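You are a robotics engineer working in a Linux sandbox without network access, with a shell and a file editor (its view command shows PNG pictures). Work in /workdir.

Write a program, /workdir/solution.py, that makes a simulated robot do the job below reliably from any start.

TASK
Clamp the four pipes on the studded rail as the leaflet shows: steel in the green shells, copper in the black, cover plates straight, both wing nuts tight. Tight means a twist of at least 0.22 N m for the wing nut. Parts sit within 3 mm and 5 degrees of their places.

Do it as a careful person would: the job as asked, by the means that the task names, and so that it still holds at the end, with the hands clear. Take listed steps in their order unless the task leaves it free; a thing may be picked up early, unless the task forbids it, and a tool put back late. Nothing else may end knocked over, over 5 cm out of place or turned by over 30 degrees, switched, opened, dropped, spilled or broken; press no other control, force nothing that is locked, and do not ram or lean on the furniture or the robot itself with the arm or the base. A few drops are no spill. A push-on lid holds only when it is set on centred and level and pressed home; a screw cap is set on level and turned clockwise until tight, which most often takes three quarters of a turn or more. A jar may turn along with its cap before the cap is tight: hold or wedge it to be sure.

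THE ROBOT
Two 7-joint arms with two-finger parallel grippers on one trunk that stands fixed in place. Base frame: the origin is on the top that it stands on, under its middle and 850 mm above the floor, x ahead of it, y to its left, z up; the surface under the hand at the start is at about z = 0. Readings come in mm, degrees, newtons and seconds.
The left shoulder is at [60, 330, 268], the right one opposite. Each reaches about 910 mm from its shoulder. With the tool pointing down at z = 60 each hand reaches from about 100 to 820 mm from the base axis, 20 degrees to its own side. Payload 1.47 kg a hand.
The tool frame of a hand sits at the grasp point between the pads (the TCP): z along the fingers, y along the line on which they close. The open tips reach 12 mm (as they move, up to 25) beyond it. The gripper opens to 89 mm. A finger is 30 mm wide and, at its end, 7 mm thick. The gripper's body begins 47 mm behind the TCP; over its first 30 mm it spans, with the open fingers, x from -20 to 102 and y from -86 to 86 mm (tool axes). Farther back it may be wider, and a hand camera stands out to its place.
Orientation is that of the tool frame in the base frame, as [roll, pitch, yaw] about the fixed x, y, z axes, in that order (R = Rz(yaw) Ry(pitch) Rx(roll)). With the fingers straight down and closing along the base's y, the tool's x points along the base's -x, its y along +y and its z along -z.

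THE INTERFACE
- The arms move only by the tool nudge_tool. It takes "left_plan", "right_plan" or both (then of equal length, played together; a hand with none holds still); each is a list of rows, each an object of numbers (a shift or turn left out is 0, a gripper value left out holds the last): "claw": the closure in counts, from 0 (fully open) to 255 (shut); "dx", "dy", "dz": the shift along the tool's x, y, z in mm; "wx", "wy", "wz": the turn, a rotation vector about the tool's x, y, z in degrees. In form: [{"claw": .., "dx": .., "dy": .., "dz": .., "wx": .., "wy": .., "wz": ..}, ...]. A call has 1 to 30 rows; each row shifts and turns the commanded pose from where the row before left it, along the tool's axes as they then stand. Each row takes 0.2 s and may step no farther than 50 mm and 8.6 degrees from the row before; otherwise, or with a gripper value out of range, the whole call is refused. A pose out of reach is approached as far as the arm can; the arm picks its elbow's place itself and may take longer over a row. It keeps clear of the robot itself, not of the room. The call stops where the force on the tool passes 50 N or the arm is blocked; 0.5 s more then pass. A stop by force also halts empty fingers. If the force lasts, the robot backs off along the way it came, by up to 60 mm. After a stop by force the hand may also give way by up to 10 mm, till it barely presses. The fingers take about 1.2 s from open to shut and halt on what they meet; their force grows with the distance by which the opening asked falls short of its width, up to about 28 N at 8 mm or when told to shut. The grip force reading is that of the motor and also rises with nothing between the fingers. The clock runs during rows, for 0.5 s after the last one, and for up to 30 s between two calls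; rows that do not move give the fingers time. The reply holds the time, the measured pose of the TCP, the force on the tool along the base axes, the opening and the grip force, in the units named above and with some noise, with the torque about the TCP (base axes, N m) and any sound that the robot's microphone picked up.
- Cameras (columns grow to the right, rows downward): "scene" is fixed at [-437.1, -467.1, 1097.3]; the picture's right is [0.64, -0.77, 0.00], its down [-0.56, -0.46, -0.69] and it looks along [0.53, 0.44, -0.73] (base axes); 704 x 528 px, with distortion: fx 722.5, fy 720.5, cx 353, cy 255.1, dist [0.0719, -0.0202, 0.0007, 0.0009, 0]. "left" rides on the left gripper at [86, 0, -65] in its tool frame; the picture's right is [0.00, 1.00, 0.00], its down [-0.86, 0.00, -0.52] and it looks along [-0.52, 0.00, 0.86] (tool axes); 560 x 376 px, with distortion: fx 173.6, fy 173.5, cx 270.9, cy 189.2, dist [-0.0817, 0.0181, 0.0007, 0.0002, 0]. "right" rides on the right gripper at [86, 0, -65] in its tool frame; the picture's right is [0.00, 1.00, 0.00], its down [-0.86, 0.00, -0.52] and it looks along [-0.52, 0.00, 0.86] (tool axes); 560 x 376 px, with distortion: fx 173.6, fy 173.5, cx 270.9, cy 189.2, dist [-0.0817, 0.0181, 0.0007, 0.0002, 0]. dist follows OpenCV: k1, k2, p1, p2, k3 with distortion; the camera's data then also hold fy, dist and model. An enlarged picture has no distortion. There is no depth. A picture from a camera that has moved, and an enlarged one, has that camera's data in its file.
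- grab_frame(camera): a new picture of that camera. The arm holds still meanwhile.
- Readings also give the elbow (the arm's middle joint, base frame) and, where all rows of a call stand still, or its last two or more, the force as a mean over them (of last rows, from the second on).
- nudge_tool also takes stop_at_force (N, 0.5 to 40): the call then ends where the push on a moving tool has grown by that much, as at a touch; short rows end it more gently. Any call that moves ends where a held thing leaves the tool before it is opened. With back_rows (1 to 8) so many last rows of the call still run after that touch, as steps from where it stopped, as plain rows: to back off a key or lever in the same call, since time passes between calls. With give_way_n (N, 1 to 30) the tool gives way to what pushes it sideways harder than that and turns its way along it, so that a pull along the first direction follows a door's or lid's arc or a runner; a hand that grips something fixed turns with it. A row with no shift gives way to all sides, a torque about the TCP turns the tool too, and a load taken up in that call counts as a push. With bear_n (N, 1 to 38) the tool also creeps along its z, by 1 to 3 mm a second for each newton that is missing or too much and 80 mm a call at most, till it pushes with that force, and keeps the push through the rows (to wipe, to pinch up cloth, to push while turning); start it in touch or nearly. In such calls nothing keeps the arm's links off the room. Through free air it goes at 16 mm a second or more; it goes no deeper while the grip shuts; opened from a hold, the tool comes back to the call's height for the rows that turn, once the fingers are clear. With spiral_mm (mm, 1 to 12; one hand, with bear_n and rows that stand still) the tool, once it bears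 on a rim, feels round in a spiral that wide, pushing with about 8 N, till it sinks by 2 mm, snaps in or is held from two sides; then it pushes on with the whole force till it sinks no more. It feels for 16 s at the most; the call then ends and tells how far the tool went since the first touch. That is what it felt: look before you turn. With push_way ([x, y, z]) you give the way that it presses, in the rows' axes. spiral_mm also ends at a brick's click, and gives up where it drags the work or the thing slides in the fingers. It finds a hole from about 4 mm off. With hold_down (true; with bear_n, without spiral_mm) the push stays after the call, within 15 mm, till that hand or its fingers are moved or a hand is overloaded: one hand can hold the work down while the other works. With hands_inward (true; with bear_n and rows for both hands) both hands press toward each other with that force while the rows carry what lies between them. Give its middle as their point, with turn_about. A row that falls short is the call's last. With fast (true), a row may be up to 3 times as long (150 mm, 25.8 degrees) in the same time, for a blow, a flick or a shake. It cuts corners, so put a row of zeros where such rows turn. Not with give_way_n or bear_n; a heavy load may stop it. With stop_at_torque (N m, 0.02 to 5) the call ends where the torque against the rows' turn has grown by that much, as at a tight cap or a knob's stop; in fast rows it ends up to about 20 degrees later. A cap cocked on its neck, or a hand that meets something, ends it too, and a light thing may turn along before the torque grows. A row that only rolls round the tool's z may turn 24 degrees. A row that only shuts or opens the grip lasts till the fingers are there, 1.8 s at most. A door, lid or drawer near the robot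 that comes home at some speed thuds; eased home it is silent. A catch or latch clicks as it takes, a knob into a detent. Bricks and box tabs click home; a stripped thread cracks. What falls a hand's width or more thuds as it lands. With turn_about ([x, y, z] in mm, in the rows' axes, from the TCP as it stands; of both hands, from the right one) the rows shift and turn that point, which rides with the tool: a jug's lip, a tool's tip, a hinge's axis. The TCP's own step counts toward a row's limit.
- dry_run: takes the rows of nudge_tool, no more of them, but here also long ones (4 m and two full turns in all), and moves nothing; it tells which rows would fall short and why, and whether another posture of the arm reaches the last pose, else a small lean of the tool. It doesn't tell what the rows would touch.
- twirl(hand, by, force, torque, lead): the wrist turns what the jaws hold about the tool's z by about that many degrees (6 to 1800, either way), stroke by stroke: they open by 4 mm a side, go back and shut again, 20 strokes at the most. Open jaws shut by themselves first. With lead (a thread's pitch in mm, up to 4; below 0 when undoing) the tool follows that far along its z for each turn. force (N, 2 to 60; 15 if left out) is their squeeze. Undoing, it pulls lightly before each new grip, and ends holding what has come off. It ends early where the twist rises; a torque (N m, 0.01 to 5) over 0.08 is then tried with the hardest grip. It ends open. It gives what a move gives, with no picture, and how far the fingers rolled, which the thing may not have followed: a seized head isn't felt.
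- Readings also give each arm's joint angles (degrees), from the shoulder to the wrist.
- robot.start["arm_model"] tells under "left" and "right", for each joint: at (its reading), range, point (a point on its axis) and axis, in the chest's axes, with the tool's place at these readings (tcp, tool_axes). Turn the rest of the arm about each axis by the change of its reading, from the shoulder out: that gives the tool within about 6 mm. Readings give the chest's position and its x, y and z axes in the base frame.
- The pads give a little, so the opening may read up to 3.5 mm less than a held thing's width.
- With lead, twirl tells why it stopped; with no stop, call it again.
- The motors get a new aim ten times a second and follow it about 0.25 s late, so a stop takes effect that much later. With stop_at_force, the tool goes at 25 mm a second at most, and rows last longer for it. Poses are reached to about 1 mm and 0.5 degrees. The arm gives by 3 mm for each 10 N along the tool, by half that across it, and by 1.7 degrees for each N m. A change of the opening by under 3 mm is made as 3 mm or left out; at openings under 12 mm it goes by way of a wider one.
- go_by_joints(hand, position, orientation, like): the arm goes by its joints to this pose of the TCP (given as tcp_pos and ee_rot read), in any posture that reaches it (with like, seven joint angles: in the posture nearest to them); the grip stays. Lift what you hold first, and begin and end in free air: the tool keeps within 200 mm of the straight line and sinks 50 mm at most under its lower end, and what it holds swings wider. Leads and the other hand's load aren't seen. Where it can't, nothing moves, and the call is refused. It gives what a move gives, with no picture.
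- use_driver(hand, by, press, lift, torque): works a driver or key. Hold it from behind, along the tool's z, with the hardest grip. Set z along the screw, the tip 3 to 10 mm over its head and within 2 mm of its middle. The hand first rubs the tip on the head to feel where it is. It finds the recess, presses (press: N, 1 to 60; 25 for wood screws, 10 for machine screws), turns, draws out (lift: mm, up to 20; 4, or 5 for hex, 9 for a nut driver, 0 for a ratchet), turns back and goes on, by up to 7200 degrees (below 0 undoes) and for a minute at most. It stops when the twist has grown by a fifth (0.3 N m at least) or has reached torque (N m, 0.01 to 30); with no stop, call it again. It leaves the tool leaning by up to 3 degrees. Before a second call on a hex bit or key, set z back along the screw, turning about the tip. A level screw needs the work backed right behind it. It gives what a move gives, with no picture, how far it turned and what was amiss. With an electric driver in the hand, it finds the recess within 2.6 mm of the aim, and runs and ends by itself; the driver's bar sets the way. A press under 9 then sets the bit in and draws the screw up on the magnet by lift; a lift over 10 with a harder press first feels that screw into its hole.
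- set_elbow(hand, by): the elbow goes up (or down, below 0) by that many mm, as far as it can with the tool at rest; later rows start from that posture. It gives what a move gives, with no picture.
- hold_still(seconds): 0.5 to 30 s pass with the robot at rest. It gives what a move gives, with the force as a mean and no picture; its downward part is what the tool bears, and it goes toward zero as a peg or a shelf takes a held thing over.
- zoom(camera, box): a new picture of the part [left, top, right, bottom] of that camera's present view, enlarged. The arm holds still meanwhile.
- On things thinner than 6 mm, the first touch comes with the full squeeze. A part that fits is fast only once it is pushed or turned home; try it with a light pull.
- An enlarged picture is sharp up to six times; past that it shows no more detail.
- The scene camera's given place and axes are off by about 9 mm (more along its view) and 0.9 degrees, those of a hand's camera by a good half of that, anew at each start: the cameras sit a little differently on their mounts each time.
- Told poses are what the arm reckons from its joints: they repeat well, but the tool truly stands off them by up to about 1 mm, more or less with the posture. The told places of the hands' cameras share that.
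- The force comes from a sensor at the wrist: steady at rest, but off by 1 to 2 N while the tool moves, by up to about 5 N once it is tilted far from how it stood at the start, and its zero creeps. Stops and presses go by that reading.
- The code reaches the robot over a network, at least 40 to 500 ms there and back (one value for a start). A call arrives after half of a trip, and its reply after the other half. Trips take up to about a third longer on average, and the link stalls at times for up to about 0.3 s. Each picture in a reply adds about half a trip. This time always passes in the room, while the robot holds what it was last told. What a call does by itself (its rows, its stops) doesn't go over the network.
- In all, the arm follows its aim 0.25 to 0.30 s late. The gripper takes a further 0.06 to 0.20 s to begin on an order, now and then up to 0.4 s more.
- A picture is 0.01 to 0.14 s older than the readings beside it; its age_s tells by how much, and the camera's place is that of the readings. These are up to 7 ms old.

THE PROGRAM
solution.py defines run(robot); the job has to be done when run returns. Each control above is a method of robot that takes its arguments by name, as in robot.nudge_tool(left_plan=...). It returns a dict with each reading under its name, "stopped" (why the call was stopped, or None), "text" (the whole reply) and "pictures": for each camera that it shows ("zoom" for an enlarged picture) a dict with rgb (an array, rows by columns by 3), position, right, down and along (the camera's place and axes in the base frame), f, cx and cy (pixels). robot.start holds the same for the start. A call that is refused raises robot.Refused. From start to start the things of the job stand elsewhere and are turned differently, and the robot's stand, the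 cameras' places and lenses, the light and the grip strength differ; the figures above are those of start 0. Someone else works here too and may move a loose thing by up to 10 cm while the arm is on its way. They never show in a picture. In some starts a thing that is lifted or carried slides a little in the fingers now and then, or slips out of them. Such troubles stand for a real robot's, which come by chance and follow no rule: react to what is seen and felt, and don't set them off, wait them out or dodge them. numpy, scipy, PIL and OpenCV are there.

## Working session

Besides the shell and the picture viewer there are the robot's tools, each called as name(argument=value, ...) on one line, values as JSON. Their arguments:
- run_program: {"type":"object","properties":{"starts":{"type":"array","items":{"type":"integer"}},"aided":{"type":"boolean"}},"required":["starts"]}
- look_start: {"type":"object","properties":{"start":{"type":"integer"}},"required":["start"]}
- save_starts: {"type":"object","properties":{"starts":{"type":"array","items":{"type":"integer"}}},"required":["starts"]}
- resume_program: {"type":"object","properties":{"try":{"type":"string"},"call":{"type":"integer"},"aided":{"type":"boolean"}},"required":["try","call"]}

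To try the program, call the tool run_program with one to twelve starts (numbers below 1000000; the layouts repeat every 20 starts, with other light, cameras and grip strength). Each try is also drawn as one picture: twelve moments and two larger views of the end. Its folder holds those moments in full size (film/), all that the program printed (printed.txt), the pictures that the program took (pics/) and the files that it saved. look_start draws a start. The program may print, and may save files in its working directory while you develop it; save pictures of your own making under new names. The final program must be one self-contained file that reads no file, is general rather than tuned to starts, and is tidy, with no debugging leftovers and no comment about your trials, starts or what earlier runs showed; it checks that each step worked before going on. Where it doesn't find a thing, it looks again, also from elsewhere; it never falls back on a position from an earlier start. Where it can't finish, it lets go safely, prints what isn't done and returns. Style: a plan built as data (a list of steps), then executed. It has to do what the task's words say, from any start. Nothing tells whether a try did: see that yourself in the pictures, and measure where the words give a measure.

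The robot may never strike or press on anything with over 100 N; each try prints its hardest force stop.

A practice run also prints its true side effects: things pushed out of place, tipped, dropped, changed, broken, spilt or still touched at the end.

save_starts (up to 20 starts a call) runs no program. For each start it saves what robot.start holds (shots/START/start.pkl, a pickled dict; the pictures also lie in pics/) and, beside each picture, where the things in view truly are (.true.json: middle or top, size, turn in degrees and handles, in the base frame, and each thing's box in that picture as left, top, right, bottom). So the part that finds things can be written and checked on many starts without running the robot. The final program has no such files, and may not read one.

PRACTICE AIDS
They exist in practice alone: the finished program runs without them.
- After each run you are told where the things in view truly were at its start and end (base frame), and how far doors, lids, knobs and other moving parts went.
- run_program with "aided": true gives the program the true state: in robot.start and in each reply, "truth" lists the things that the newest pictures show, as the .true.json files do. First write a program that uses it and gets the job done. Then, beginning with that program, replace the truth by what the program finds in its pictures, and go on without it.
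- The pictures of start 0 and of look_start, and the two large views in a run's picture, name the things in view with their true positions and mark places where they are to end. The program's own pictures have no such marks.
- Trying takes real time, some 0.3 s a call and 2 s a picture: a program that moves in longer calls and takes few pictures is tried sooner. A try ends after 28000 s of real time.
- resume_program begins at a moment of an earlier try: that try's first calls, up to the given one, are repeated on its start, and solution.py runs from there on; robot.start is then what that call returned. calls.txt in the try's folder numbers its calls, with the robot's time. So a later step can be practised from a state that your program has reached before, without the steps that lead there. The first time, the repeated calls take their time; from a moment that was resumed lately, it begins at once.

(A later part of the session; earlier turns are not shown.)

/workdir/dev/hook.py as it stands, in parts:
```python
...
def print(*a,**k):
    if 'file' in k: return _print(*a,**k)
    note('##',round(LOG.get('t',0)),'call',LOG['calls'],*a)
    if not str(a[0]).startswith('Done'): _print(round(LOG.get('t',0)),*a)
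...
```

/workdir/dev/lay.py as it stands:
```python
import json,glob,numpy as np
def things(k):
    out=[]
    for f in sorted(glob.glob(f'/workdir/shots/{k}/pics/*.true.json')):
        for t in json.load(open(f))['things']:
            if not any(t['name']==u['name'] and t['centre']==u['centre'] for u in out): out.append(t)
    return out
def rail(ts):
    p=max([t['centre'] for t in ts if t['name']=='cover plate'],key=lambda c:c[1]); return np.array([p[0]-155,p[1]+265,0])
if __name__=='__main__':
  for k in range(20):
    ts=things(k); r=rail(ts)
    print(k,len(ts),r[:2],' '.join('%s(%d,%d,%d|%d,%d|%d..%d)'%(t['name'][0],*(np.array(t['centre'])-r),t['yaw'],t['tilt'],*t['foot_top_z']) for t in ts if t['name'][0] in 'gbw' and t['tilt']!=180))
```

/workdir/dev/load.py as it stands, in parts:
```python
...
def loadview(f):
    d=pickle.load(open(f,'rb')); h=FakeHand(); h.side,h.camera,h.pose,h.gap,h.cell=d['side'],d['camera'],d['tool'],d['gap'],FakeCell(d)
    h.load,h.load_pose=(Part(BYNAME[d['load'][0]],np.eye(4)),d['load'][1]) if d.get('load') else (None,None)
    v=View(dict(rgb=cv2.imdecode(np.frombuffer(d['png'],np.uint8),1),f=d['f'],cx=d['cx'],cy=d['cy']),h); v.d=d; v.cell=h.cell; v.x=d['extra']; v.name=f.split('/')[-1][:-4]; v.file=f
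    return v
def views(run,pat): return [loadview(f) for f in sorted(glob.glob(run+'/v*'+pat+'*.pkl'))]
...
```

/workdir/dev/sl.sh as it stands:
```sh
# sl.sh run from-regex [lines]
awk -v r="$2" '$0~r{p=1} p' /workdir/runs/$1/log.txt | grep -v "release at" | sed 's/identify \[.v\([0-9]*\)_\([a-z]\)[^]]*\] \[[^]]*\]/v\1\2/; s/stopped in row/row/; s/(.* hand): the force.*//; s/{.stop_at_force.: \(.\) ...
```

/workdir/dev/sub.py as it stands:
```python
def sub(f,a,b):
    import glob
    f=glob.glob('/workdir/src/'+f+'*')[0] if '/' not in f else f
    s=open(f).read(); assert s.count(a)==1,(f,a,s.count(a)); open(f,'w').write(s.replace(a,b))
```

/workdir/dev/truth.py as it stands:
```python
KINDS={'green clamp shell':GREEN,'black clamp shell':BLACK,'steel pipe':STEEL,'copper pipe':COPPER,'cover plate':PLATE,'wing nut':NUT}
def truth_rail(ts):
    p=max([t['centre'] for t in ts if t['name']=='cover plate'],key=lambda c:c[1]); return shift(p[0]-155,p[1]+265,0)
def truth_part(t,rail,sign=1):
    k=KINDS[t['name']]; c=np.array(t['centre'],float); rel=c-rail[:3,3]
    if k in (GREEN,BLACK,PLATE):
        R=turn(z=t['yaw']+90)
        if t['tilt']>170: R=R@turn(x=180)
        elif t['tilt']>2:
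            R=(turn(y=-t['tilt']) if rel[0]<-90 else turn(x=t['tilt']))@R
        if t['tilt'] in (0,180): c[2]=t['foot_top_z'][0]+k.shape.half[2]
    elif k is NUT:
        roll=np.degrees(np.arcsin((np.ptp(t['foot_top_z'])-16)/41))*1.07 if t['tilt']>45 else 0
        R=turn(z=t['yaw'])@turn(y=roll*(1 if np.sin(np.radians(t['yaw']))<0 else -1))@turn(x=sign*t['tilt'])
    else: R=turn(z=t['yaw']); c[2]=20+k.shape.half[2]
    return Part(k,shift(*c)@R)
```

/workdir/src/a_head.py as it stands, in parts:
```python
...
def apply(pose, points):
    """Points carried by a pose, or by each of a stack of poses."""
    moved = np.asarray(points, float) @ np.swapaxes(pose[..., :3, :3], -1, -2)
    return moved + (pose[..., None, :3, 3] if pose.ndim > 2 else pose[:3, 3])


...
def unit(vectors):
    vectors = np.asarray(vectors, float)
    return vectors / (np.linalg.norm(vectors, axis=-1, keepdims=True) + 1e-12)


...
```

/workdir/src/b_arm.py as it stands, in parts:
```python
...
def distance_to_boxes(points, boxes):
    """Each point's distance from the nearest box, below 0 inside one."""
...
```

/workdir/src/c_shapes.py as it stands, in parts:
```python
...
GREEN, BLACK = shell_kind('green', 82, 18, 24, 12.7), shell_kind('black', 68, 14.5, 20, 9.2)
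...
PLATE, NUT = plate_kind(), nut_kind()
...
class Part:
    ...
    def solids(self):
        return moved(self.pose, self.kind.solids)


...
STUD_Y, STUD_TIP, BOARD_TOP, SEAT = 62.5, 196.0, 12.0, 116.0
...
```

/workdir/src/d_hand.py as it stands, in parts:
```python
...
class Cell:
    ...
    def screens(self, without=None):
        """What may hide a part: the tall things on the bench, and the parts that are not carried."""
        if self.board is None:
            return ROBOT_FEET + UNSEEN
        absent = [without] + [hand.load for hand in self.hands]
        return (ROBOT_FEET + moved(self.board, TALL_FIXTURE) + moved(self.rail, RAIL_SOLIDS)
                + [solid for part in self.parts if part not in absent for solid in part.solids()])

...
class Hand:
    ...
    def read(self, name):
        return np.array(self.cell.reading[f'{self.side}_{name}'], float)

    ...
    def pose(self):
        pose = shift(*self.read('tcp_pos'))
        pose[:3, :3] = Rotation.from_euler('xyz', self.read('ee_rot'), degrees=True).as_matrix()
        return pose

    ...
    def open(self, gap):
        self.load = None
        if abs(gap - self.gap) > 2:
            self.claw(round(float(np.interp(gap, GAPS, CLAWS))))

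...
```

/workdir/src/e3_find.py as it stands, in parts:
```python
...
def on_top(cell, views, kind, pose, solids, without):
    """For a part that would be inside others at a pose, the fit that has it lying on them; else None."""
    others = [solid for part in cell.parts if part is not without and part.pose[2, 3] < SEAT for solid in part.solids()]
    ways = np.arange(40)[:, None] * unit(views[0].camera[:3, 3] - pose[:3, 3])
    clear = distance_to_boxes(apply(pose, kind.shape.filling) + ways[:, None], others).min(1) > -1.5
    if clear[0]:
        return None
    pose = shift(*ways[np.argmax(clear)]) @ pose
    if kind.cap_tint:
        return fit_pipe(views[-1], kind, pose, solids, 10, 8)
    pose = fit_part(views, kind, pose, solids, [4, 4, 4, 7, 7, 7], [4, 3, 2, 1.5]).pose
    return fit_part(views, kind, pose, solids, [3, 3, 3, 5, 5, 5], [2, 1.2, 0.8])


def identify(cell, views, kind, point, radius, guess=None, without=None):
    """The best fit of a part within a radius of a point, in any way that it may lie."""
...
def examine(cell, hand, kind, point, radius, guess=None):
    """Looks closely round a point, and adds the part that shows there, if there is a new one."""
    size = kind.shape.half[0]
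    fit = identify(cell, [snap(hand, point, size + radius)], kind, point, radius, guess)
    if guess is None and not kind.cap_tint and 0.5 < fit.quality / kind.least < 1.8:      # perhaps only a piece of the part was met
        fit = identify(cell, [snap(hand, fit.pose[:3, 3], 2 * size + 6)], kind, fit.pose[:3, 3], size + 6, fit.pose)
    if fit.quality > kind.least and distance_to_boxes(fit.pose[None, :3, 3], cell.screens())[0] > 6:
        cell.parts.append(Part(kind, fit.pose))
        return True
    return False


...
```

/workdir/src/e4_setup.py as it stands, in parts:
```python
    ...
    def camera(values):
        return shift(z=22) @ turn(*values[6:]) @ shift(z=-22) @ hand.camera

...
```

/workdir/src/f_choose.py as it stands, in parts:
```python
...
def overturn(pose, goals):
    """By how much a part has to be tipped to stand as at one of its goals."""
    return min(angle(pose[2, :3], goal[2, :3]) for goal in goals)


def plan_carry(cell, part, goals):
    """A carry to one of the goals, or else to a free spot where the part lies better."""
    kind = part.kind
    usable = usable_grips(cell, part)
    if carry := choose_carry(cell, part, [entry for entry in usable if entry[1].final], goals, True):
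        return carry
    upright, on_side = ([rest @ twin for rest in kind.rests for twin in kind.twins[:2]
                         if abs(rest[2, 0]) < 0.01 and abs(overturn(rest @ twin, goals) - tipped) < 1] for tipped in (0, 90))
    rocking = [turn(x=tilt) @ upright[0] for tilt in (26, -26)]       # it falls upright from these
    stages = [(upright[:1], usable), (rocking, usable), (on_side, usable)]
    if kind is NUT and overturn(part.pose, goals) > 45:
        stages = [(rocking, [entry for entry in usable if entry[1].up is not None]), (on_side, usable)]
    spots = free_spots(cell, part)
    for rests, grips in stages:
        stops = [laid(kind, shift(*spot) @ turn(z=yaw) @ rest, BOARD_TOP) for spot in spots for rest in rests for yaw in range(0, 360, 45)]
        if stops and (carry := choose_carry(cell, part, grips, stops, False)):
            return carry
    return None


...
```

View /workdir/v/a.png

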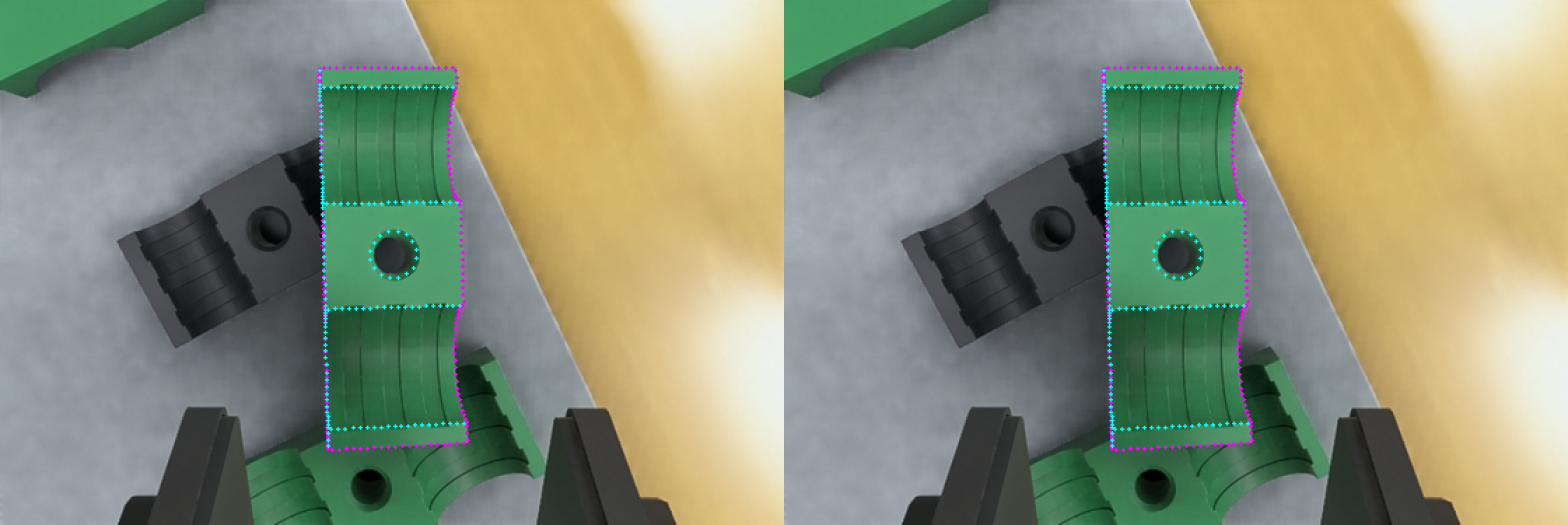

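```bash
cd /workdir; python3 - <<'E'
exec(open('dev/sub.py').read())
sub('e3_',"""    others = [solid for part in cell.parts if part is not without and part.pose[2, 3] < SEAT for solid in part.solids()]
    ways = np.arange(40)[:, None] * unit(views[0].camera[:3, 3] - pose[:3, 3])
    clear = distance_to_boxes(apply(pose, kind.shape.filling) + ways[:, None], others).min(1) > -1.5
    if clear[0]:
        return None
""","""    others = [part for part in cell.parts if part is not without and part.pose[2, 3] < SEAT]
    ways = np.arange(40)[:, None] * unit(views[0].camera[:3, 3] - pose[:3, 3])
    points = apply(pose, kind.shape.filling) + ways[:, None]
    clear = distance_to_boxes(points, [solid for part in others for solid in part.solids()]).min(1) > -1.5
    if clear[0] or any(np.linalg.norm(pose[:3, 3] + ways - part.pose[:3, 3], axis=1).min() < 12 for part in others):
        return None
""")
sub('e3_','''"""For a part that would be inside others at a pose, the fit that has it lying on them; else None."""''','''"""For a part that would be partly inside others at a pose, the fit that has it lying on them; else None."""''')
sub('e3_',"cell.screens())[0] > 6:","cell.screens())[0] > min(kind.shape.half.min() - 2, 6):")
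E
cat > /tmp/t_top.py <<'E'
exec(open('/workdir/dev/load.py').read())
half_=int(sys.argv[1])
_ot=on_top; USED=[]
def on_top(*a):
    r=_ot(*a)
    if r: USED.append(r)
    return r
files=sorted(glob.glob('runs/040_*/v*_examine*.pkl')+glob.glob('runs/038_*/v*_examine*.pkl')+glob.glob('runs/040_*/v*_remeasure*.pkl'))
K={'green':GREEN,'black':BLACK,'cover':PLATE,'wing':NUT}
import random; random.seed(0); random.shuffle(files)
n=0
for f in files[half_::2]:
    k=K.get(f[:-4].split('-')[-1])
    if not k: continue
    v=loadview(f); cell=v.cell; USED.clear()
    part=cell.parts[v.x['part']] if 'part' in v.x else None
    p=part.pose[:3,3] if part else v.x['point']
    if p[2]>SEAT or not any(distance_to_boxes(p[None],q.solids())[0]<v.x['radius']+k.shape.half[0] for q in cell.parts if q is not part): continue
    g=identify(cell,[v],k,p,v.x['radius'],part.pose if part else None,part); n+=1
    if USED and max(u.quality for u in USED)>.25: print(n,f[5:-4],'best raised %.2f'%max(u.quality for u in USED),'chosen %.2f'%g.quality,'RAISED' if g in USED else '',(g.pose[:3,3]-cell.board[:3,3]).round(),flush=True)
print('done',n)
E
(timeout 550 python3 /tmp/t_top.py 0 > /tmp/i0.txt &) ; timeout 550 python3 /tmp/t_top.py 1 > /tmp/i1.txt; sleep 10; cat /tmp/i0.txt /tmp/i1.txt
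```

```text
5 038_start145/v025_examine-r-black best raised 0.32 chosen 0.38  [  63. -390.   20.]
12 040_start152/v044_examine-r-green best raised 0.66 chosen 0.66 RAISED [ -74. -227.   36.]
34 040_start152/v045_examine-r-green best raised 0.68 chosen 0.68 RAISED [ -74. -227.   36.]
45 040_start152/v039_examine-r-green best raised 0.66 chosen 0.66 RAISED [ -74. -227.   37.]
66 040_start152/v036_examine-r-green best raised 0.67 chosen 0.67 RAISED [ -74. -229.   36.]
89 040_start152/v047_remeasure-l-green best raised 0.51 chosen 0.73  [ -44. -177.   21.]
done 95
34 040_start152/v046_remeasure-r-green best raised 0.71 chosen 0.71 RAISED [ -74. -226.   37.]
66 040_start152/v037_examine-r-green best raised 0.67 chosen 0.67 RAISED [ -74. -229.   36.]
86 040_start152/v041_examine-r-green best raised 0.68 chosen 0.68 RAISED [ -75. -228.   37.]
done 96
```

```bash
cd /workdir; python3 - <<'E'
exec(open('dev/sub.py').read())
sub('f_',"""    upright, on_side = ([rest @ twin for rest in kind.rests for twin in kind.twins[:2]
                         if abs(rest[2, 0]) < 0.01 and abs(overturn(rest @ twin, goals) - tipped) < 1] for tipped in (0, 90))""",
"""    rests = [rest @ twin for rest in kind.rests for twin in kind.twins[:2] if abs(rest[2, 0]) < 0.01]
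    upright, on_side, flipped = ([rest for rest in rests if abs(overturn(rest, goals) - tipped) < 1] for tipped in (0, 90, 180))""")
sub('f_',"(rocking, usable), (on_side, usable)]","(rocking, usable), (on_side, usable), (flipped[:1], usable)]")
E
for r in runs/040_*; do echo "$r"; grep -A1 "on rail.*\(steel\|copper\)" $r/log.txt | grep -v "^--" | sed 's/v[0-9]*_measuremounted-//g; s/  */ /g' | paste - - | cut -c1-150; done
```

```text
runs/040_start141
 on rail l-steel [-1.2 0.4 -0. -0. -0. 0.1] q 1.54 err [-0.7 -0.1 0.1] (yaw 90.0 tilt 0)	 rail ['l-steel'] [235.1 150.4 -0. ] -0.5 q 0.35
 on rail l-steel [ 0.4 -0.8 0. -0. -0. -0.1] q 1.65 err [-1. -0.5 0.1] (yaw -90.0 tilt 0)	 rail ['l-steel'] [234.8 150.1 -0. ] -0.8 q 0.37
 on rail l-copper [ 0.4 -0.5 0. -0. -0. -0.4] q 1.25 err [-0.3 0.5 0.4] (yaw -90.0 tilt 0)	 rail ['l-copper'] [234.9 150.4 -0. ] -0.5 q 0.35
 on rail l-copper [-1.2 0.1 0. -0. -0. -0.4] q 1.19 err [-0.1 0.6 0.4] (yaw -90.0 tilt 0)	 rail ['l-copper'] [234.6 150.2 -0. ] -0.7 q 0.31
runs/040_start142
 on rail l-steel [ 0.4 -0.2 0. 0. 0. 0. ] q 1.39 err [-0.4 -0.7 0.1] (yaw -90.0 tilt 0)	 rail ['l-steel'] [235.4 249.6 -0. ] 0.4 q 0.42
 on rail l-steel [ 0. -0.2 0. -0. -0. -0.1] q 1.44 err [-0.3 -0. 0.1] (yaw -90.0 tilt 0)	 rail ['l-steel'] [235.3 249.6 -0. ] 0.6 q 0.42
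 on rail l-copper [ 0. 0. 0. -0. -0. -0.1] q 1.22 err [-0.1 -0.4 0.4] (yaw -90.0 tilt 1)	 rail ['l-copper'] [236. 249.6 -0. ] -0.1 q 0.32
runs/040_start146
 on rail l-steel [-0. -0.6 -0. -0. 0. -0.2] q 1.61 err [ 0.1 -0.6 0.1] (yaw -90.0 tilt 1)	 rail ['l-steel'] [285. 199.8 -0. ] 0.1 q 0.38
 on rail l-steel [-0.4 -0.4 0. 0. 0. 0. ] q 1.55 err [ 0. -0. 0.1] (yaw -90.0 tilt 0)	 rail ['l-steel'] [285.4 200. -0. ] -0.0 q 0.37
 on rail l-copper [ 0. -0.1 0. 0. -0. 0.1] q 1.33 err [ 0.4 -0.1 0.4] (yaw -90.0 tilt 1)	 rail ['l-copper'] [285.4 199.9 -0. ] -0.0 q 0.32
 on rail l-copper [ 0. 0.4 0. -0. 0. -0.3] q 1.33 err [-0.1 -0.7 0.4] (yaw -90.0 tilt 0)	 rail ['l-copper'] [285.7 199.9 0. ] -0.0 q 0.27
runs/040_start147
 on rail r-steel [ 0.4 -0.4 0. 0. 0. -0.1] q 1.61 err [0.2 0.1 0.1] (yaw 90.0 tilt 0)	 rail ['r-steel'] [284.7 50.1 -0. ] -0.4 q 0.39
 on rail l-steel [0. 0.3 0. 0. 0. 0. ] q 1.72 err [0. 0.2 0.1] (yaw -90.0 tilt 0)	 rail ['l-steel'] [285.1 49.9 0. ] -0.0 q 0.34
 on rail l-copper [-1.2 -0.1 0. -0. -0. -0.1] q 1.39 err [-0.5 0.1 0.4] (yaw -90.0 tilt 0)	 rail ['l-copper'] [285.2 49.8 -0. ] 0.2 q 0.37
 on rail l-copper [-0.4 0.1 -0. -0. -0. -0.1] q 1.38 err [0.6 0.2 0.4] (yaw -90.0 tilt 0)	 rail ['l-copper'] [285.1 49.9 -0. ] 0.1 q 0.32
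runs/040_start149
 on rail l-steel [ 0. -0.3 0. -0. -0. 0.2] q 1.36 err [0.1 0.2 0.1] (yaw -90.0 tilt 1)	 rail ['l-steel'] [285.5 99.8 -0. ] 0.2 q 0.34
 on rail l-steel [ 0. -1.1 0. 0. 0. 0.2] q 1.32 err [-0.5 -0.1 0.1] (yaw -90.0 tilt 0)	 rail ['l-steel'] [284.7 99.5 -0. ] 0.6 q 0.34
 on rail l-copper [-0. -0.1 0. 0. 0. -0.2] q 1.17 err [-0.7 0.2 0.4] (yaw -90.0 tilt 0)	 rail ['l-copper'] [285.1 99.5 -0. ] -0.3 q 0.25
 on rail l-copper [-0.4 -0.9 0. 0. 0. 0.1] q 1.15 err [-0.4 -0.3 0.4] (yaw -90.0 tilt 0)	 rail ['l-copper'] [285.7 99.5 -0. ] -0.3 q 0.22
runs/040_start150
 on rail l-steel [ 0.8 -1.1 0. -0. -0. 0.4] q 1.46 err [-1.5 -0.5 0.1] (yaw -90.0 tilt 1)	 rail ['l-steel'] [285.2 149.6 -0. ] 0.2 q 0.38
 on rail l-steel [ 0.4 -0.1 0. 0. 0. -0.3] q 1.46 err [0.3 0.2 0.1] (yaw -90.0 tilt 0)	 rail ['l-steel'] [284.4 149.5 0. ] 0.3 q 0.36
 on rail l-copper [ 0. -0.4 -0. -0. -0. 0.3] q 1.35 err [-0.8 -0.2 0.4] (yaw -90.0 tilt 0)	 rail ['l-copper'] [285.5 149.8 0. ] -0.1 q 0.32
 on rail l-copper [ 0.4 -0.1 0. 0. 0. 0. ] q 1.30 err [-0.6 0.1 0.4] (yaw -90.0 tilt 0)	 rail ['l-copper'] [285.7 149.2 -0. ] 0.0 q 0.24
runs/040_start151
 on rail l-steel [ 0. 0.5 0. -0. -0. 0.1] q 1.50 err [ 0.3 -0.1 0.1] (yaw 90.0 tilt 1)	 rail ['l-steel'] [235.3 149.6 -0. ] 0.2 q 0.39
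 on rail l-steel [-0.4 -1.2 0. 0. 0. 0.6] q 1.69 err [-0.7 -0.6 0.1] (yaw -90.0 tilt 1)	 rail ['l-steel'] [235.7 149.6 -0. ] -0.3 q 0.42
 on rail l-copper [ 0.4 -0.3 0. 0. 0. 0.1] q 1.34 err [-0.1 -0.7 0.4] (yaw -90.0 tilt 1)	 rail ['l-copper'] [235.1 149.6 -0. ] -0.3 q 0.39
 on rail l-copper [-0. -0.1 0. -0. -0. -0.2] q 1.34 err [-0.5 -0.2 0.4] (yaw -90.0 tilt 1)	 rail ['l-copper'] [235.7 149.4 -0. ] -0.4 q 0.32
runs/040_start152
 on rail r-steel [-0.4 0.2 0. 0. -0. -0.5] q 1.54 err [ 0.4 -1.7 0.1] (yaw 90.0 tilt 1)	 rail ['r-steel'] [285.9 48.5 0. ] -0.6 q 0.36
 on rail l-steel [-0.4 -0.9 0. 0. -0. 0.4] q 1.50 err [-1.1 0.8 0.1] (yaw -90.0 tilt 0)	 rail ['l-steel'] [285. 50.7 -0. ] 0.3 q 0.38
 on rail l-copper [-0. -0.1 0. 0. -0. -0.2] q 1.37 err [0.5 0. 0.4] (yaw 90.0 tilt 0)	 rail ['l-copper'] [285.3 50.7 -0. ] -0.0 q 0.35
 on rail l-copper [-0.4 0.2 0. -0. 0. 0.1] q 1.33 err [0.6 0.5 0.4] (yaw 90.0 tilt 0)	 rail ['l-copper'] [285. 50.5 -0. ] -0.1 q 0.32
runs/040_start153
 on rail l-steel [ 0.4 0.3 0. -0. 0. -0.3] q 1.49 err [1. 1.8 0.1] (yaw -90.0 tilt 0)	 rail ['l-steel'] [285.7 101.7 0. ] 0.1 q 0.32
 on rail l-steel [ 0. -0.4 0. -0. 0. -0.6] q 1.45 err [-0.5 1.9 0.1] (yaw -89.0 tilt 0)	 rail ['l-steel'] [285.6 101.5 -0. ] 0.2 q 0.32
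 on rail l-steel [-0.4 -0.6 0. 0. -0. 0.4] q 1.43 err [-0.6 2.3 0.1] (yaw -90.0 tilt 0)	 rail ['l-steel'] [284.8 101.8 -0. ] 0.7 q 0.31
 on rail l-copper [-0.4 -0.3 0. 0. -0. 0.8] q 1.32 err [0.2 2.7 0.4] (yaw -90.0 tilt 0)	 rail ['l-copper'] [285.6 101.7 -0. ] 0.2 q 0.27
 on rail l-copper [-0. 0.8 0. -0. -0. -0.1] q 1.27 err [1.5 2.4 0.4] (yaw -90.0 tilt 0)	 rail ['l-copper'] [285.5 101.4 -0. ] -0.2 q 0.25
 on rail l-copper [ 0.8 1.6 0. -0. -0. -0.1] q 1.26 err [0.4 2.1 0.4] (yaw -90.0 tilt 1)	 rail ['l-copper'] [285.7 101.7 -0. ] -0.4 q 0.23
runs/040_start154
 on rail l-steel [ 0. -0.2 -0. -0. 0. -0.3] q 1.46 err [ 0.4 -0.2 0.1] (yaw -90.0 tilt 0)	 rail ['l-steel'] [235.1 249.9 -0. ] -0.0 q 0.40
 on rail l-steel [ 0.4 0.1 0. -0. 0. -0.2] q 1.58 err [-0.1 -0.4 0.1] (yaw -90.0 tilt 0)	 rail ['l-steel'] [235.4 249.7 -0. ] 0.4 q 0.43
 on rail l-copper [ 0. -0.1 -0. -0. 0. -0.3] q 1.33 err [-0.3 -0.4 0.4] (yaw -90.0 tilt 0)	 rail ['l-copper'] [235.4 250. -0. ] -0.2 q 0.32
 on rail l-copper [ 0.4 -0.1 0. -0. 0. -0.3] q 1.29 err [-0.3 -0.6 0.4] (yaw -90.0 tilt 0)	 rail ['l-copper'] [235.7 249.8 -0. ] -0.2 q 0.31
runs/040_start156
 on rail l-steel [ 0.4 1.3 0. -0. -0. 0.4] q 1.48 err [-2. -0.5 0.1] (yaw 90.0 tilt 0)	 rail ['l-steel'] [233.9 150.3 -0. ] -0.0 q 0.37
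 on rail l-steel [ 0.4 -0.5 0. 0. 0. 0.2] q 1.65 err [-0.6 -0.8 0.1] (yaw -90.0 tilt 1)	 rail ['l-steel'] [234.2 150.3 -0. ] -0.3 q 0.37
 on rail l-copper [-0.4 -0.2 0. 0. -0. -0.1] q 1.33 err [-1.3 -0.4 0.4] (yaw -90.0 tilt 1)	 rail ['l-copper'] [233.7 149.8 -0. ] -0.0 q 0.37
 on rail l-copper [ 0.4 0.1 0. -0. -0. -0.1] q 1.26 err [-0.7 -0.4 0.4] (yaw -90.0 tilt 0)	 rail ['l-copper'] [234.2 149.9 -0. ] -0.1 q 0.33
runs/040_start159
 on rail l-steel [ 0.4 -0.1 0. 0. -0. -0.2] q 1.59 err [-0.1 -0.4 0.1] (yaw 90.0 tilt 1)	 rail ['l-steel'] [235.4 149.9 -0. ] -0.2 q 0.43
 on rail l-steel [ 0. 0.2 0. -0. -0. -0.1] q 1.74 err [ 0.6 -0.9 0.1] (yaw -90.0 tilt 0)	 rail ['l-steel'] [235.7 149.4 -0. ] -0.5 q 0.37
 on rail l-copper [-0.4 0.1 -0. -0. 0. 0.2] q 1.15 err [-0.4 -0.9 0.4] (yaw -90.0 tilt 1)	 rail ['l-copper'] [235.7 149.4 -0. ] -0.3 q 0.35
 on rail l-copper [-0.4 0.1 0. -0. -0. -0.3] q 1.17 err [ 0.6 -0.7 0.4] (yaw -90.0 tilt 0)	 rail ['l-copper'] [236. 149.3 -0. ] -0.6 q 0.34
```

```bash
cd /workdir; cat > dev/hist.py <<'E'
import sys,glob,pickle,numpy as np
run=sys.argv[1]; last=None
for f in sorted(glob.glob(f'/workdir/runs/{run}/v*.pkl')):
    d=pickle.load(open(f,'rb')); t=d['truth']
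    if not t: continue
    t=t['things'] if isinstance(t,dict) else t
    s=sorted((u['centre'][2],u['name'][:2],u['centre'][0],u['centre'][1],u['yaw']) for u in t if u['centre'][2]>116 and any(w in u['name'] for w in sys.argv[2:]))
    s=' '.join('%s(%d,%d,%d|%d)'%(n,x,y,z,yaw) for z,n,x,y,yaw in s)
    if s!=last: print(f.split('/')[-1][:-4][:28].ljust(28),s)
    last=s
E
python3 dev/hist.py 040_start153 pipe; cat runs/040_start153/printed.txt; bash dev/sl.sh 040_start153 camera 10
```

```text
v001_calibrate-r             
v041_measuremounted-l-steel  st(308,97,134|-90)
v046_measuremounted-l-steel  st(309,99,134|-89)
v052_measuremounted-l-steel  st(261,97,134|-90) st(309,99,134|-90)
v088_measuremounted-l-copper st(261,97,134|-90) st(309,99,134|-90) co(304,97,166|-90)
v094_measuremounted-l-copper st(261,97,134|-90) st(309,99,134|-90) co(264,97,166|-90) co(304,97,166|-90)
v111_measuremounted-r-black  st(261,97,134|-90) st(309,99,134|-90) co(265,97,166|-90) co(305,98,166|-90)
v127_remeasure-r-wing        st(261,98,134|-90) st(309,99,134|-90) co(264,97,166|-90) co(304,98,166|-90)
306 green shell, grooves down, on the left stud: the fingers did not get hold of the green shell
313 green shell, grooves down, on the left stud: the green shell is not where it was
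380 green shell, grooves down, on the right stud: the left arm finds no free way
 camera right [-1.9 -0.2 -2 0.1 0.3 0.4]
 camera left [3.7 -2.7 -3.3 0 -0.2 -0.2]
 rail ['v006_viewrail-r', 'v007_viewrail-r', 'v008_viewrail-r', 'v009_viewrail-r'] [285.3 99.5 -1.1] 0.0 q 0.29
 rail ['v006_viewrail-r', 'v007_viewrail-r', 'v008_viewrail-r', 'v009_viewrail-r'] [291.2 99.5 -0.9] 0.2 q 0.07
 rail ['v006_viewrail-r', 'v007_viewrail-r', 'v008_viewrail-r', 'v009_viewrail-r'] [285.2 99.4 -1 ] 0.1 q 0.36
 rail ['v010_viewrail-l', 'v011_viewrail-l', 'v012_viewrail-l', 'v013_viewrail-l'] [284.2 99.6 0.4] 0.0 q 0.28
 rail ['v010_viewrail-l', 'v011_viewrail-l', 'v012_viewrail-l', 'v013_viewrail-l'] [284.3 99.6 0.3] 0.0 q 0.28
 rail ['v010_viewrail-l', 'v011_viewrail-l', 'v012_viewrail-l', 'v013_viewrail-l'] [283.6 99.8 -0.7] 0.1 q 0.31
 v015e -> [154.9 -264.2 23.4] yaw -0.2 up [0 -0 1.] q 0.58 err [0 0.3 -0.6] (yaw -90.0 tilt 0)
 v016e -> [154.6 -329.3 23.4] yaw -0.2 up [0 -0 1.] q 0.58 err [-0.2 0.2 -0.6] (yaw -90.0 tilt 0)
```

```bash
cd /workdir; bash dev/sl.sh 040_start153 "take .* steel" 40; grep -n "on rail\|  rail" runs/040_start153/log.txt | sed 's/  */ /g' | cut -c1-140 | head -20; python3 dev/hist.py 040_start153 shell | cut -c1-200 | head
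```

```text
 take 95 steel pipe [54.6 245.8 32.5] left FINAL w 25.0 o 41 at [0 0 -7.8] lean 0 -> 0 goal [24 0.1 134.1] tip 0
 v040r -> [52.5 245.8 32.5] yaw 0.1 up [0 0 1.] q 0.69 err [-2.3 0.2 0.5] (yaw 0.0 tilt 0)
 gap 24.8 force [-0.4 -0.4 0.4] [-0.3 0 -0 0 -0.2 0 ]
 in hand 40 [0 0 0.] [0 0 0.] gap 24.8 err [-2.3 0.3 0.5] (yaw 0.0 tilt 0)
 in hand 40 [0 0 0.] [0 0 0.] gap 24.8 err [-0.1 2.8 0.6] (yaw -90.0 tilt 0)
 move 107 {'bear_n': 6} [0.3 -0.7 -11.1] turn 0 gap 24 F [1.6 -0.7 3.2] 3.3s 
 on rail v041_measuremounted-l-steel [0.4 0.3 0 -0 0 -0.3] q 1.49 err [1 1.8 0.1] (yaw -90.0 tilt 0)
 rail ['v041_measuremounted-l-steel'] [285.7 101.7 0 ] 0.1 q 0.32
 rail ['v042_viewrail-l', 'v043_viewrail-l', 'v044_viewrail-l', 'v045_viewrail-l'] [284.9 100.3 -2.4] 1.5 q 0.26
 rail ['v042_viewrail-l', 'v043_viewrail-l', 'v044_viewrail-l', 'v045_viewrail-l'] [285.5 99.4 -0.2] -0.1 q 0.22
 gap 24.4 force [0.2 -0.4 0.3] [0.1 0 -0.3 0 0.2 0 ]
 move 127 f3 [0.2 0.8 -1 ] turn -0 gap 25 F [-0.6 0.1 0.3] 1.4s row 3 
 on rail v046_measuremounted-l-steel [0 -0.4 0 -0 0 -0.6] q 1.45 err [-0.5 1.9 0.1] (yaw -89.0 tilt 0)
 rail ['v046_measuremounted-l-steel'] [285.6 101.5 -0 ] 0.2 q 0.32
 rail ['v047_viewrail-l', 'v048_viewrail-l', 'v049_viewrail-l', 'v050_viewrail-l'] [283.4 100.1 -2.2] 0.5 q 0.25
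 rail ['v047_viewrail-l', 'v048_viewrail-l', 'v049_viewrail-l', 'v050_viewrail-l'] [286.4 100.2 -2.3] 1.4 q 0.22
## 247 call 139 Done: far steel pipe
 take 139 steel pipe [54.7 301.5 32.5] left FINAL w 25.0 o 41 at [0 0 -7.8] lean 0 -> 0 goal [-24.2 0.1 134.1] tip 0
 v051r -> [52.8 301.5 32.5] yaw 0.1 up [0 0 1.] q 0.70 err [-2 -0.1 0.5] (yaw 0.0 tilt 0)
 gap 24.8 force [0.3 1.8 0 ] [-0.5 0 -0.5 0 0.1 0 ]
 in hand 51 [0 0 0.] [0 0 0.] gap 24.8 err [-2 0.7 0.5] (yaw 0.0 tilt 1)
 in hand 51 [0 0 0.] [0 0 0.] gap 24.8 err [-0 2.2 -0 ] (yaw -89.0 tilt 1)
 move 150 {'bear_n': 6} [1.9 -1 -11.2] turn 0 gap 25 F [-0.2 1.1 4.9] 3.4s 
 on rail v052_measuremounted-l-steel [-0.4 -0.6 0 0 -0 0.4] q 1.43 err [-0.6 2.3 0.1] (yaw -90.0 tilt 0)
 rail ['v052_measuremounted-l-steel'] [284.8 101.8 -0 ] 0.7 q 0.31
 rail ['v053_viewrail-l', 'v054_viewrail-l', 'v055_viewrail-l', 'v056_viewrail-l'] [284.7 100 -2.2] 0.4 q 0.14
 rail ['v053_viewrail-l', 'v054_viewrail-l', 'v055_viewrail-l', 'v056_viewrail-l'] [284.7 100 -2.2] 0.4 q 0.14
## 292 call 162 Done: near steel pipe
 take 162 green shell [-45.5 -388.5 21 ] left FINAL w 30.0 o 46 at [-0 0 0.2] lean 0 -> 0 goal [0.6 62.7 143.1] tip 180
 v057r -> [-46.2 -389.5 21 ] yaw -0.0 up [-0 0 -1.] q 0.93 err [-1 -0 -0.] (yaw -90.0 tilt 180)
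 move 167 f5 [0.7 -0.2 -21.9] turn -0 gap 46 F [0.4 -0.3 0.7] 2.5s row 8 
## 306 call 168 green shell, grooves down, on the left stud: the fingers did not get hold of the green shell
 take 168 green shell [-46.2 -389.5 21 ] left FINAL w 82.0 o 89 at [0 0 0.2] lean 0 -> 0 goal [0.6 62.7 143.1] tip 180
 v058r -> [-33.3 -375.9 54.4] yaw 68.2 up [-0.99 0.05 -0.13] q -0.13 err [18.9 -15.5 33.4] (yaw -89.0 tilt 180)
## 313 call 171 green shell, grooves down, on the left stud: the green shell is not where it was
 v060e -> [-52 -360.5 21 ] yaw 1.4 up [0 -0 -1.] q 0.83 err [0.1 -0 -0 ] (yaw -89.0 tilt 180)
 take 176 green shell [-52 -360.5 21 ] left FINAL w 82.0 o 89 at [0 0 0.2] lean 0 -> 0 goal [0.6 62.7 143.1] tip 180
 v061r -> [-52 -359.8 21 ] yaw -178.8 up [0 -0 -1.] q 0.79 err [0.1 0.7 -0 ] (yaw -89.0 tilt 180)
 gap 81.9 force [0.5 -0.7 0.3] [-0.2 0 -0.3 0 -0.1 0 ]
 in hand 62 [0.1 -0.3 0.2] [-1.2 -0.5 1.7] gap 81.9 err [0.8 0.7 -0 ] (yaw -89.0 tilt 180)
3: rail ['v006_viewrail-r', 'v007_viewrail-r', 'v008_viewrail-r', 'v009_viewrail-r'] [285.3 99.5 -1.1] 0.0 q 0.29
4: rail ['v006_viewrail-r', 'v007_viewrail-r', 'v008_viewrail-r', 'v009_viewrail-r'] [291.2 99.5 -0.9] 0.2 q 0.07
5: rail ['v006_viewrail-r', 'v007_viewrail-r', 'v008_viewrail-r', 'v009_viewrail-r'] [285.2 99.4 -1. ] 0.1 q 0.36
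6: rail ['v010_viewrail-l', 'v011_viewrail-l', 'v012_viewrail-l', 'v013_viewrail-l'] [284.2 99.6 0.4] 0.0 q 0.28
7: rail ['v010_viewrail-l', 'v011_viewrail-l', 'v012_viewrail-l', 'v013_viewrail-l'] [284.3 99.6 0.3] 0.0 q 0.28
8: rail ['v010_viewrail-l', 'v011_viewrail-l', 'v012_viewrail-l', 'v013_viewrail-l'] [283.6 99.8 -0.7] 0.1 q 0.31
34: on rail v035_measuremounted-l-green [ 0.9 -0.3 -0. 0. 0. 0.1] q 0.55 err [-1.5 0.5 -0. ] (yaw 90.0 tilt 0)
35: rail ['v035_measuremounted-l-green'] [282.6 99.9 0. ] 0.0 q 0.30
47: on rail v039_measuremounted-l-green [ 0.3 1.3 -0. -0. -0. -0.4] q 0.70 err [1.2 1.5 0. ] (yaw 90.0 tilt 0)
48: rail ['v039_measuremounted-l-green'] [285.3 100.3 0. ] 0.2 q 0.27
57: on rail v041_measuremounted-l-steel [ 0.4 0.3 0. -0. 0. -0.3] q 1.49 err [1. 1.8 0.1] (yaw -90.0 tilt 0)
58: rail ['v041_measuremounted-l-steel'] [285.7 101.7 0. ] 0.1 q 0.32
59: rail ['v042_viewrail-l', 'v043_viewrail-l', 'v044_viewrail-l', 'v045_viewrail-l'] [284.9 100.3 -2.4] 1.5 q 0.26
60: rail ['v042_viewrail-l', 'v043_viewrail-l', 'v044_viewrail-l', 'v045_viewrail-l'] [285.5 99.4 -0.2] -0.1 q 0.22
64: on rail v046_measuremounted-l-steel [ 0. -0.4 0. -0. 0. -0.6] q 1.45 err [-0.5 1.9 0.1] (yaw -89.0 tilt 0)
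65: rail ['v046_measuremounted-l-steel'] [285.6 101.5 -0. ] 0.2 q 0.32
66: rail ['v047_viewrail-l', 'v048_viewrail-l', 'v049_viewrail-l', 'v050_viewrail-l'] [283.4 100.1 -2.2] 0.5 q 0.25
67: rail ['v047_viewrail-l', 'v048_viewrail-l', 'v049_viewrail-l', 'v050_viewrail-l'] [286.4 100.2 -2.3] 1.4 q 0.22
76: on rail v052_measuremounted-l-steel [-0.4 -0.6 0. 0. -0. 0.4] q 1.43 err [-0.6 2.3 0.1] (yaw -90.0 tilt 0)
77: rail ['v052_measuremounted-l-steel'] [284.8 101.8 -0. ] 0.7 q 0.31
v001_calibrate-r             
v034_seeninhand-l-green      gr(285,162,217|90)
v035_measuremounted-l-green  gr(285,162,125|90)
v038_seeninhand-l-green      gr(285,162,125|90) gr(284,36,217|90)
v039_measuremounted-l-green  gr(284,38,125|90) gr(285,162,125|90)
v041_measuremounted-l-steel  gr(284,38,125|90) gr(284,162,125|90)
v046_measuremounted-l-steel  gr(284,162,125|91) gr(286,38,125|91)
v052_measuremounted-l-steel  gr(284,162,125|90) gr(285,38,125|91)
v063_seeninhand-l-green      gr(284,162,125|90) gr(285,38,125|91) gr(283,161,217|-90)
v064_measuremounted-l-green  gr(284,162,125|90) gr(285,38,125|91) gr(284,161,143|-90)
```

```bash
cd /workdir; for r in 141 151 147 149 150; do echo == $r; python3 dev/hist.py 040_start$r pipe | tail -n +2 | cut -c1-150;  python3 dev/hist.py 040_start$r green | tail -n 1 | cut -c1-150; done
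```

```text
== 141
v070_measuremounted-l-steel  st(259,149,134|90)
v072_measuremounted-l-steel  st(211,151,134|-90) st(259,149,134|90)
v090_measuremounted-l-copper st(211,151,134|-90) st(259,149,134|90) co(255,149,166|-90)
v092_measuremounted-l-copper st(211,151,134|-90) st(259,149,134|90) co(215,151,166|-90) co(255,149,166|-90)
v124_seeninhand-l-wing       st(211,151,134|-90) st(259,150,134|90) co(215,151,166|-90) co(255,149,166|-90)
v133_remeasure-r-wing        st(211,152,134|-91) st(259,150,134|89) co(215,152,166|-90) co(255,150,166|-90)
v133_remeasure-r-wing        gr(235,89,125|-91) gr(236,213,125|-91) gr(235,89,143|-90) gr(236,213,143|-91)
== 151
v055_measuremounted-l-steel  st(259,149,134|90)
v057_measuremounted-l-steel  st(211,150,134|-90) st(259,149,134|90)
v065_measuremounted-l-green  st(211,152,134|-90) st(259,149,134|90)
v075_measuremounted-l-copper st(211,152,134|-90) st(259,149,134|90) co(255,149,166|-90)
v077_measuremounted-l-copper st(211,152,134|-90) st(259,149,134|90) co(216,149,166|-90) co(256,149,166|-90)
v081_measuremounted-l-black  st(211,152,134|-90) st(259,149,134|90) co(215,149,166|-90) co(255,149,166|-90)
v093_measuremounted-r-cover  st(211,152,134|-90) st(259,149,134|90) co(215,149,166|-90) co(256,149,166|-90)
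v109_remeasure-r-wing        st(211,152,134|-90) st(259,149,134|90) co(215,150,166|-90) co(255,149,166|-90)
v089_measuremounted-r-cover  gr(235,88,125|90) gr(235,212,125|-90) gr(235,88,143|-90) gr(235,213,143|-90)
== 147
v044_measuremounted-r-steel  st(309,51,134|90)
v046_measuremounted-l-steel  st(261,50,134|-90) st(309,51,134|90)
v054_measuremounted-l-green  st(261,51,134|-90) st(309,51,134|90)
v068_measuremounted-r-black  st(261,51,134|-90) st(309,52,134|90)
v070_measuremounted-l-copper st(261,51,134|-90) st(309,51,134|90) co(306,50,166|-90)
v072_measuremounted-l-copper st(261,51,134|-90) st(309,51,134|90) co(265,50,166|-90) co(305,50,166|-90)
v080_measuremounted-r-black  st(261,51,134|-90) st(309,52,134|90) co(265,50,166|-90) co(305,50,166|-90)
v096_remeasure-r-wing        gr(285,-12,125|90) gr(285,113,125|90) gr(285,-12,143|-90) gr(285,113,143|-90)
== 149
v047_measuremounted-l-steel  st(309,99,134|-90)
v049_measuremounted-l-steel  st(261,99,134|-90) st(310,99,134|-90)
v053_measuremounted-l-green  st(262,99,134|-90) st(310,99,134|-90)
v057_measuremounted-l-green  st(261,99,134|-90) st(309,99,134|-90)
v067_measuremounted-l-copper st(261,99,134|-90) st(309,99,134|-90) co(306,99,166|-90)
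v069_measuremounted-l-copper st(261,99,134|-90) st(309,99,134|-90) co(265,100,166|-90) co(306,99,166|-90)
v077_measuremounted-r-black  st(261,99,134|-90) st(309,99,134|-90) co(266,100,166|-90) co(306,99,166|-90)
v251_survey-r                st(261,99,134|-90) st(309,99,134|-90) co(265,100,166|-90) co(305,100,166|-90)
v090_measuremounted-r-cover  gr(285,38,125|-90) gr(285,162,125|90) gr(285,38,143|-90) gr(285,163,143|-90)
== 150
v045_measuremounted-l-steel  st(310,149,134|-90)
v047_measuremounted-l-steel  st(261,149,134|-90) st(309,149,134|-90)
v065_measuremounted-l-copper st(261,149,134|-90) st(309,149,134|-90) co(306,150,166|-90)
v067_measuremounted-l-copper st(261,149,134|-90) st(309,149,134|-90) co(266,149,166|-90) co(306,150,166|-90)
v071_measuremounted-r-black  st(261,149,134|-90) st(309,149,134|-90) co(266,150,166|-90) co(306,150,166|-90)
v099_remeasure-r-wing        gr(285,88,125|-90) gr(285,212,125|90) gr(285,88,143|-90) gr(285,212,143|-90)
```

```bash
cd /workdir; cat > dev/final.py <<'E'
import sys,glob,pickle,numpy as np
for run in sorted(sum((glob.glob(f'/workdir/runs/{p}') for p in sys.argv[1:]),[])):
    first={};last={};greens=None
    for f in sorted(glob.glob(run+'/v*.pkl')):
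        t=pickle.load(open(f,'rb'))['truth']
        if not t: continue
        t=t['things'] if isinstance(t,dict) else t
        g=[u['centre'] for u in t if u['name'].startswith('green') and 124<=u['centre'][2]<=126]
        if len(g)==2: greens=np.mean(g,0)
        if greens is None: continue
        for u in t:
            c=np.array(u['centre'])
            if 'pipe' in u['name'] and (c[2] in (133,134,135,165,166,167)) and abs(c[0]-greens[0])<30:
                k=(u['name'][0],c[0]>greens[0]); first.setdefault(k,c[1]-greens[1]); last[k]=c[1]-greens[1]
    print(run[-12:],' '.join('%s %+.1f>%+.1f'%(k[0],first[k],last[k]) for k in first), '  <<<' if last and max(map(abs,last.values()))>=2 else '')
E
python3 dev/final.py '03[2-9]_*' '040_*'
```

```text
032_start120 s +0.5>+0.5 s +0.0>+0.5 c -0.5>+0.5 c -0.5>-0.5 
032_start121 s +0.0>-0.5 s -1.0>-1.5 c -2.0>-2.5 c -2.0>-1.5   <<<
032_start122 s +0.0>-1.0 s +1.0>+0.0 c +0.0>+0.0 c +0.0>+0.0 
032_start123 s -3.0>-3.0 s -2.0>+0.0   <<<
032_start124 s +0.0>+0.5 s -1.0>-0.5 c +0.5>+0.5 c -0.5>-0.5 
032_start125 s +0.0>+0.0 s +1.0>+0.0 c +0.0>+0.0 c -1.0>-1.0 
032_start126 s +1.0>+1.5 s +2.0>+1.5 c +1.0>+1.5 c +0.0>+0.5 
032_start127 s +3.0>+1.5 s -2.0>-0.5 c +0.0>-0.5 c +2.0>+1.5 
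033_start120  
033_start121  
033_start123  
033_start125  
033_start126  
033_start127  
/034_start13  
/034_start16  
/035_start13  
/035_start16  
/035_start19  
s/035_start9  
/036_start16  
/036_start36  
037_start128 s -1.0>-0.5 s +1.0>+0.5 c -1.0>-0.5 c +0.0>-0.5 
037_start129 s +0.0>-0.5 s +0.0>+0.5 c +0.0>-0.5 c +0.0>+0.5 
037_start130 s -1.0>+0.0 s +0.0>+0.0 c +0.0>+0.0 c -1.0>+0.0 
037_start131 s +4.5>-0.5 s +0.5>-0.5 c +0.0>-0.5 c -1.0>-0.5 
037_start132 s +1.0>-0.5 s -1.0>-0.5 c -1.0>-0.5 c -1.0>-0.5 
037_start133 s +0.0>+0.5 s -1.0>-1.5 c +0.0>+0.5 c +0.0>+0.5 
037_start134 s +0.0>+0.0 s +1.0>+1.0 c +0.0>+0.0 c -1.0>+0.0 
037_start135 s -1.0>+0.0 s +0.0>+0.0 c -1.0>-1.0 c -1.0>-1.0 
038_start136 s +0.0>+0.0 s +0.0>+0.0 c +0.0>+0.0 c +0.0>+0.0 
038_start137 s -1.0>-1.0 s -1.0>-1.0 c -1.0>-1.0 c -1.0>-1.0 
038_start138 s +0.0>-0.5 s +1.0>+1.5 c +1.0>+0.5 c +0.0>+0.5 
038_start139 s -6.0>+1.0 s +0.0>-1.0 c +0.0>+0.0 c -2.0>-2.0   <<<
038_start140 s +0.0>+1.0 s +0.0>+0.0 c -2.0>+1.0 c +0.0>+0.0 
038_start143 s +0.0>-0.5 s +0.0>-0.5 c -1.0>-1.5 c -1.0>-0.5 
038_start144 s +0.0>-0.5 s +1.0>+0.5 c +0.0>-0.5 c +0.0>-0.5 
038_start145 s -3.0>-0.5 s -4.0>-1.5 c +0.0>-0.5 c -1.0>-0.5 
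039_start136 s +0.0>+0.0 s +1.0>+1.0 
040_start141 s -1.0>-1.0 s +1.0>+1.0 c -1.0>-1.0 c +1.0>+1.0 
040_start142 s +0.0>+0.0 s +0.0>+0.0 c +0.0>+0.0 
040_start146 s +0.0>+0.0 s +0.0>+0.0 c +0.0>+0.0 c +0.0>+0.0 
040_start147 s +1.0>+1.5 s +0.0>+0.5 c +0.0>-0.5 c +0.0>-0.5 
040_start149 s -1.0>-1.0 s -1.0>-1.0 c -1.0>+0.0 c +0.0>+0.0 
040_start150 s -1.0>-1.0 s -1.0>-1.0 c +0.0>+0.0 c -1.0>+0.0 
040_start151 s -1.0>-1.0 s +0.5>+2.0 c -1.0>-1.0 c -1.0>+0.0   <<<
040_start152 s +0.0>+0.0 s +0.0>+1.0 c +0.0>+0.0 c -0.5>+0.0 
040_start153 s -3.0>-1.0 s -3.0>-2.0 c -3.0>-2.0 c -3.0>-3.0   <<<
040_start154 s +0.0>+0.0 s +0.0>+0.0 c +0.0>+0.0 c +0.0>+0.0 
040_start156 s +0.0>-1.0 s +0.0>+0.0 c +0.0>+0.0 c -1.0>-1.0 
040_start159 s +0.0>-0.5 s +0.0>-0.5 c +0.0>-0.5 c +0.0>-0.5 
```

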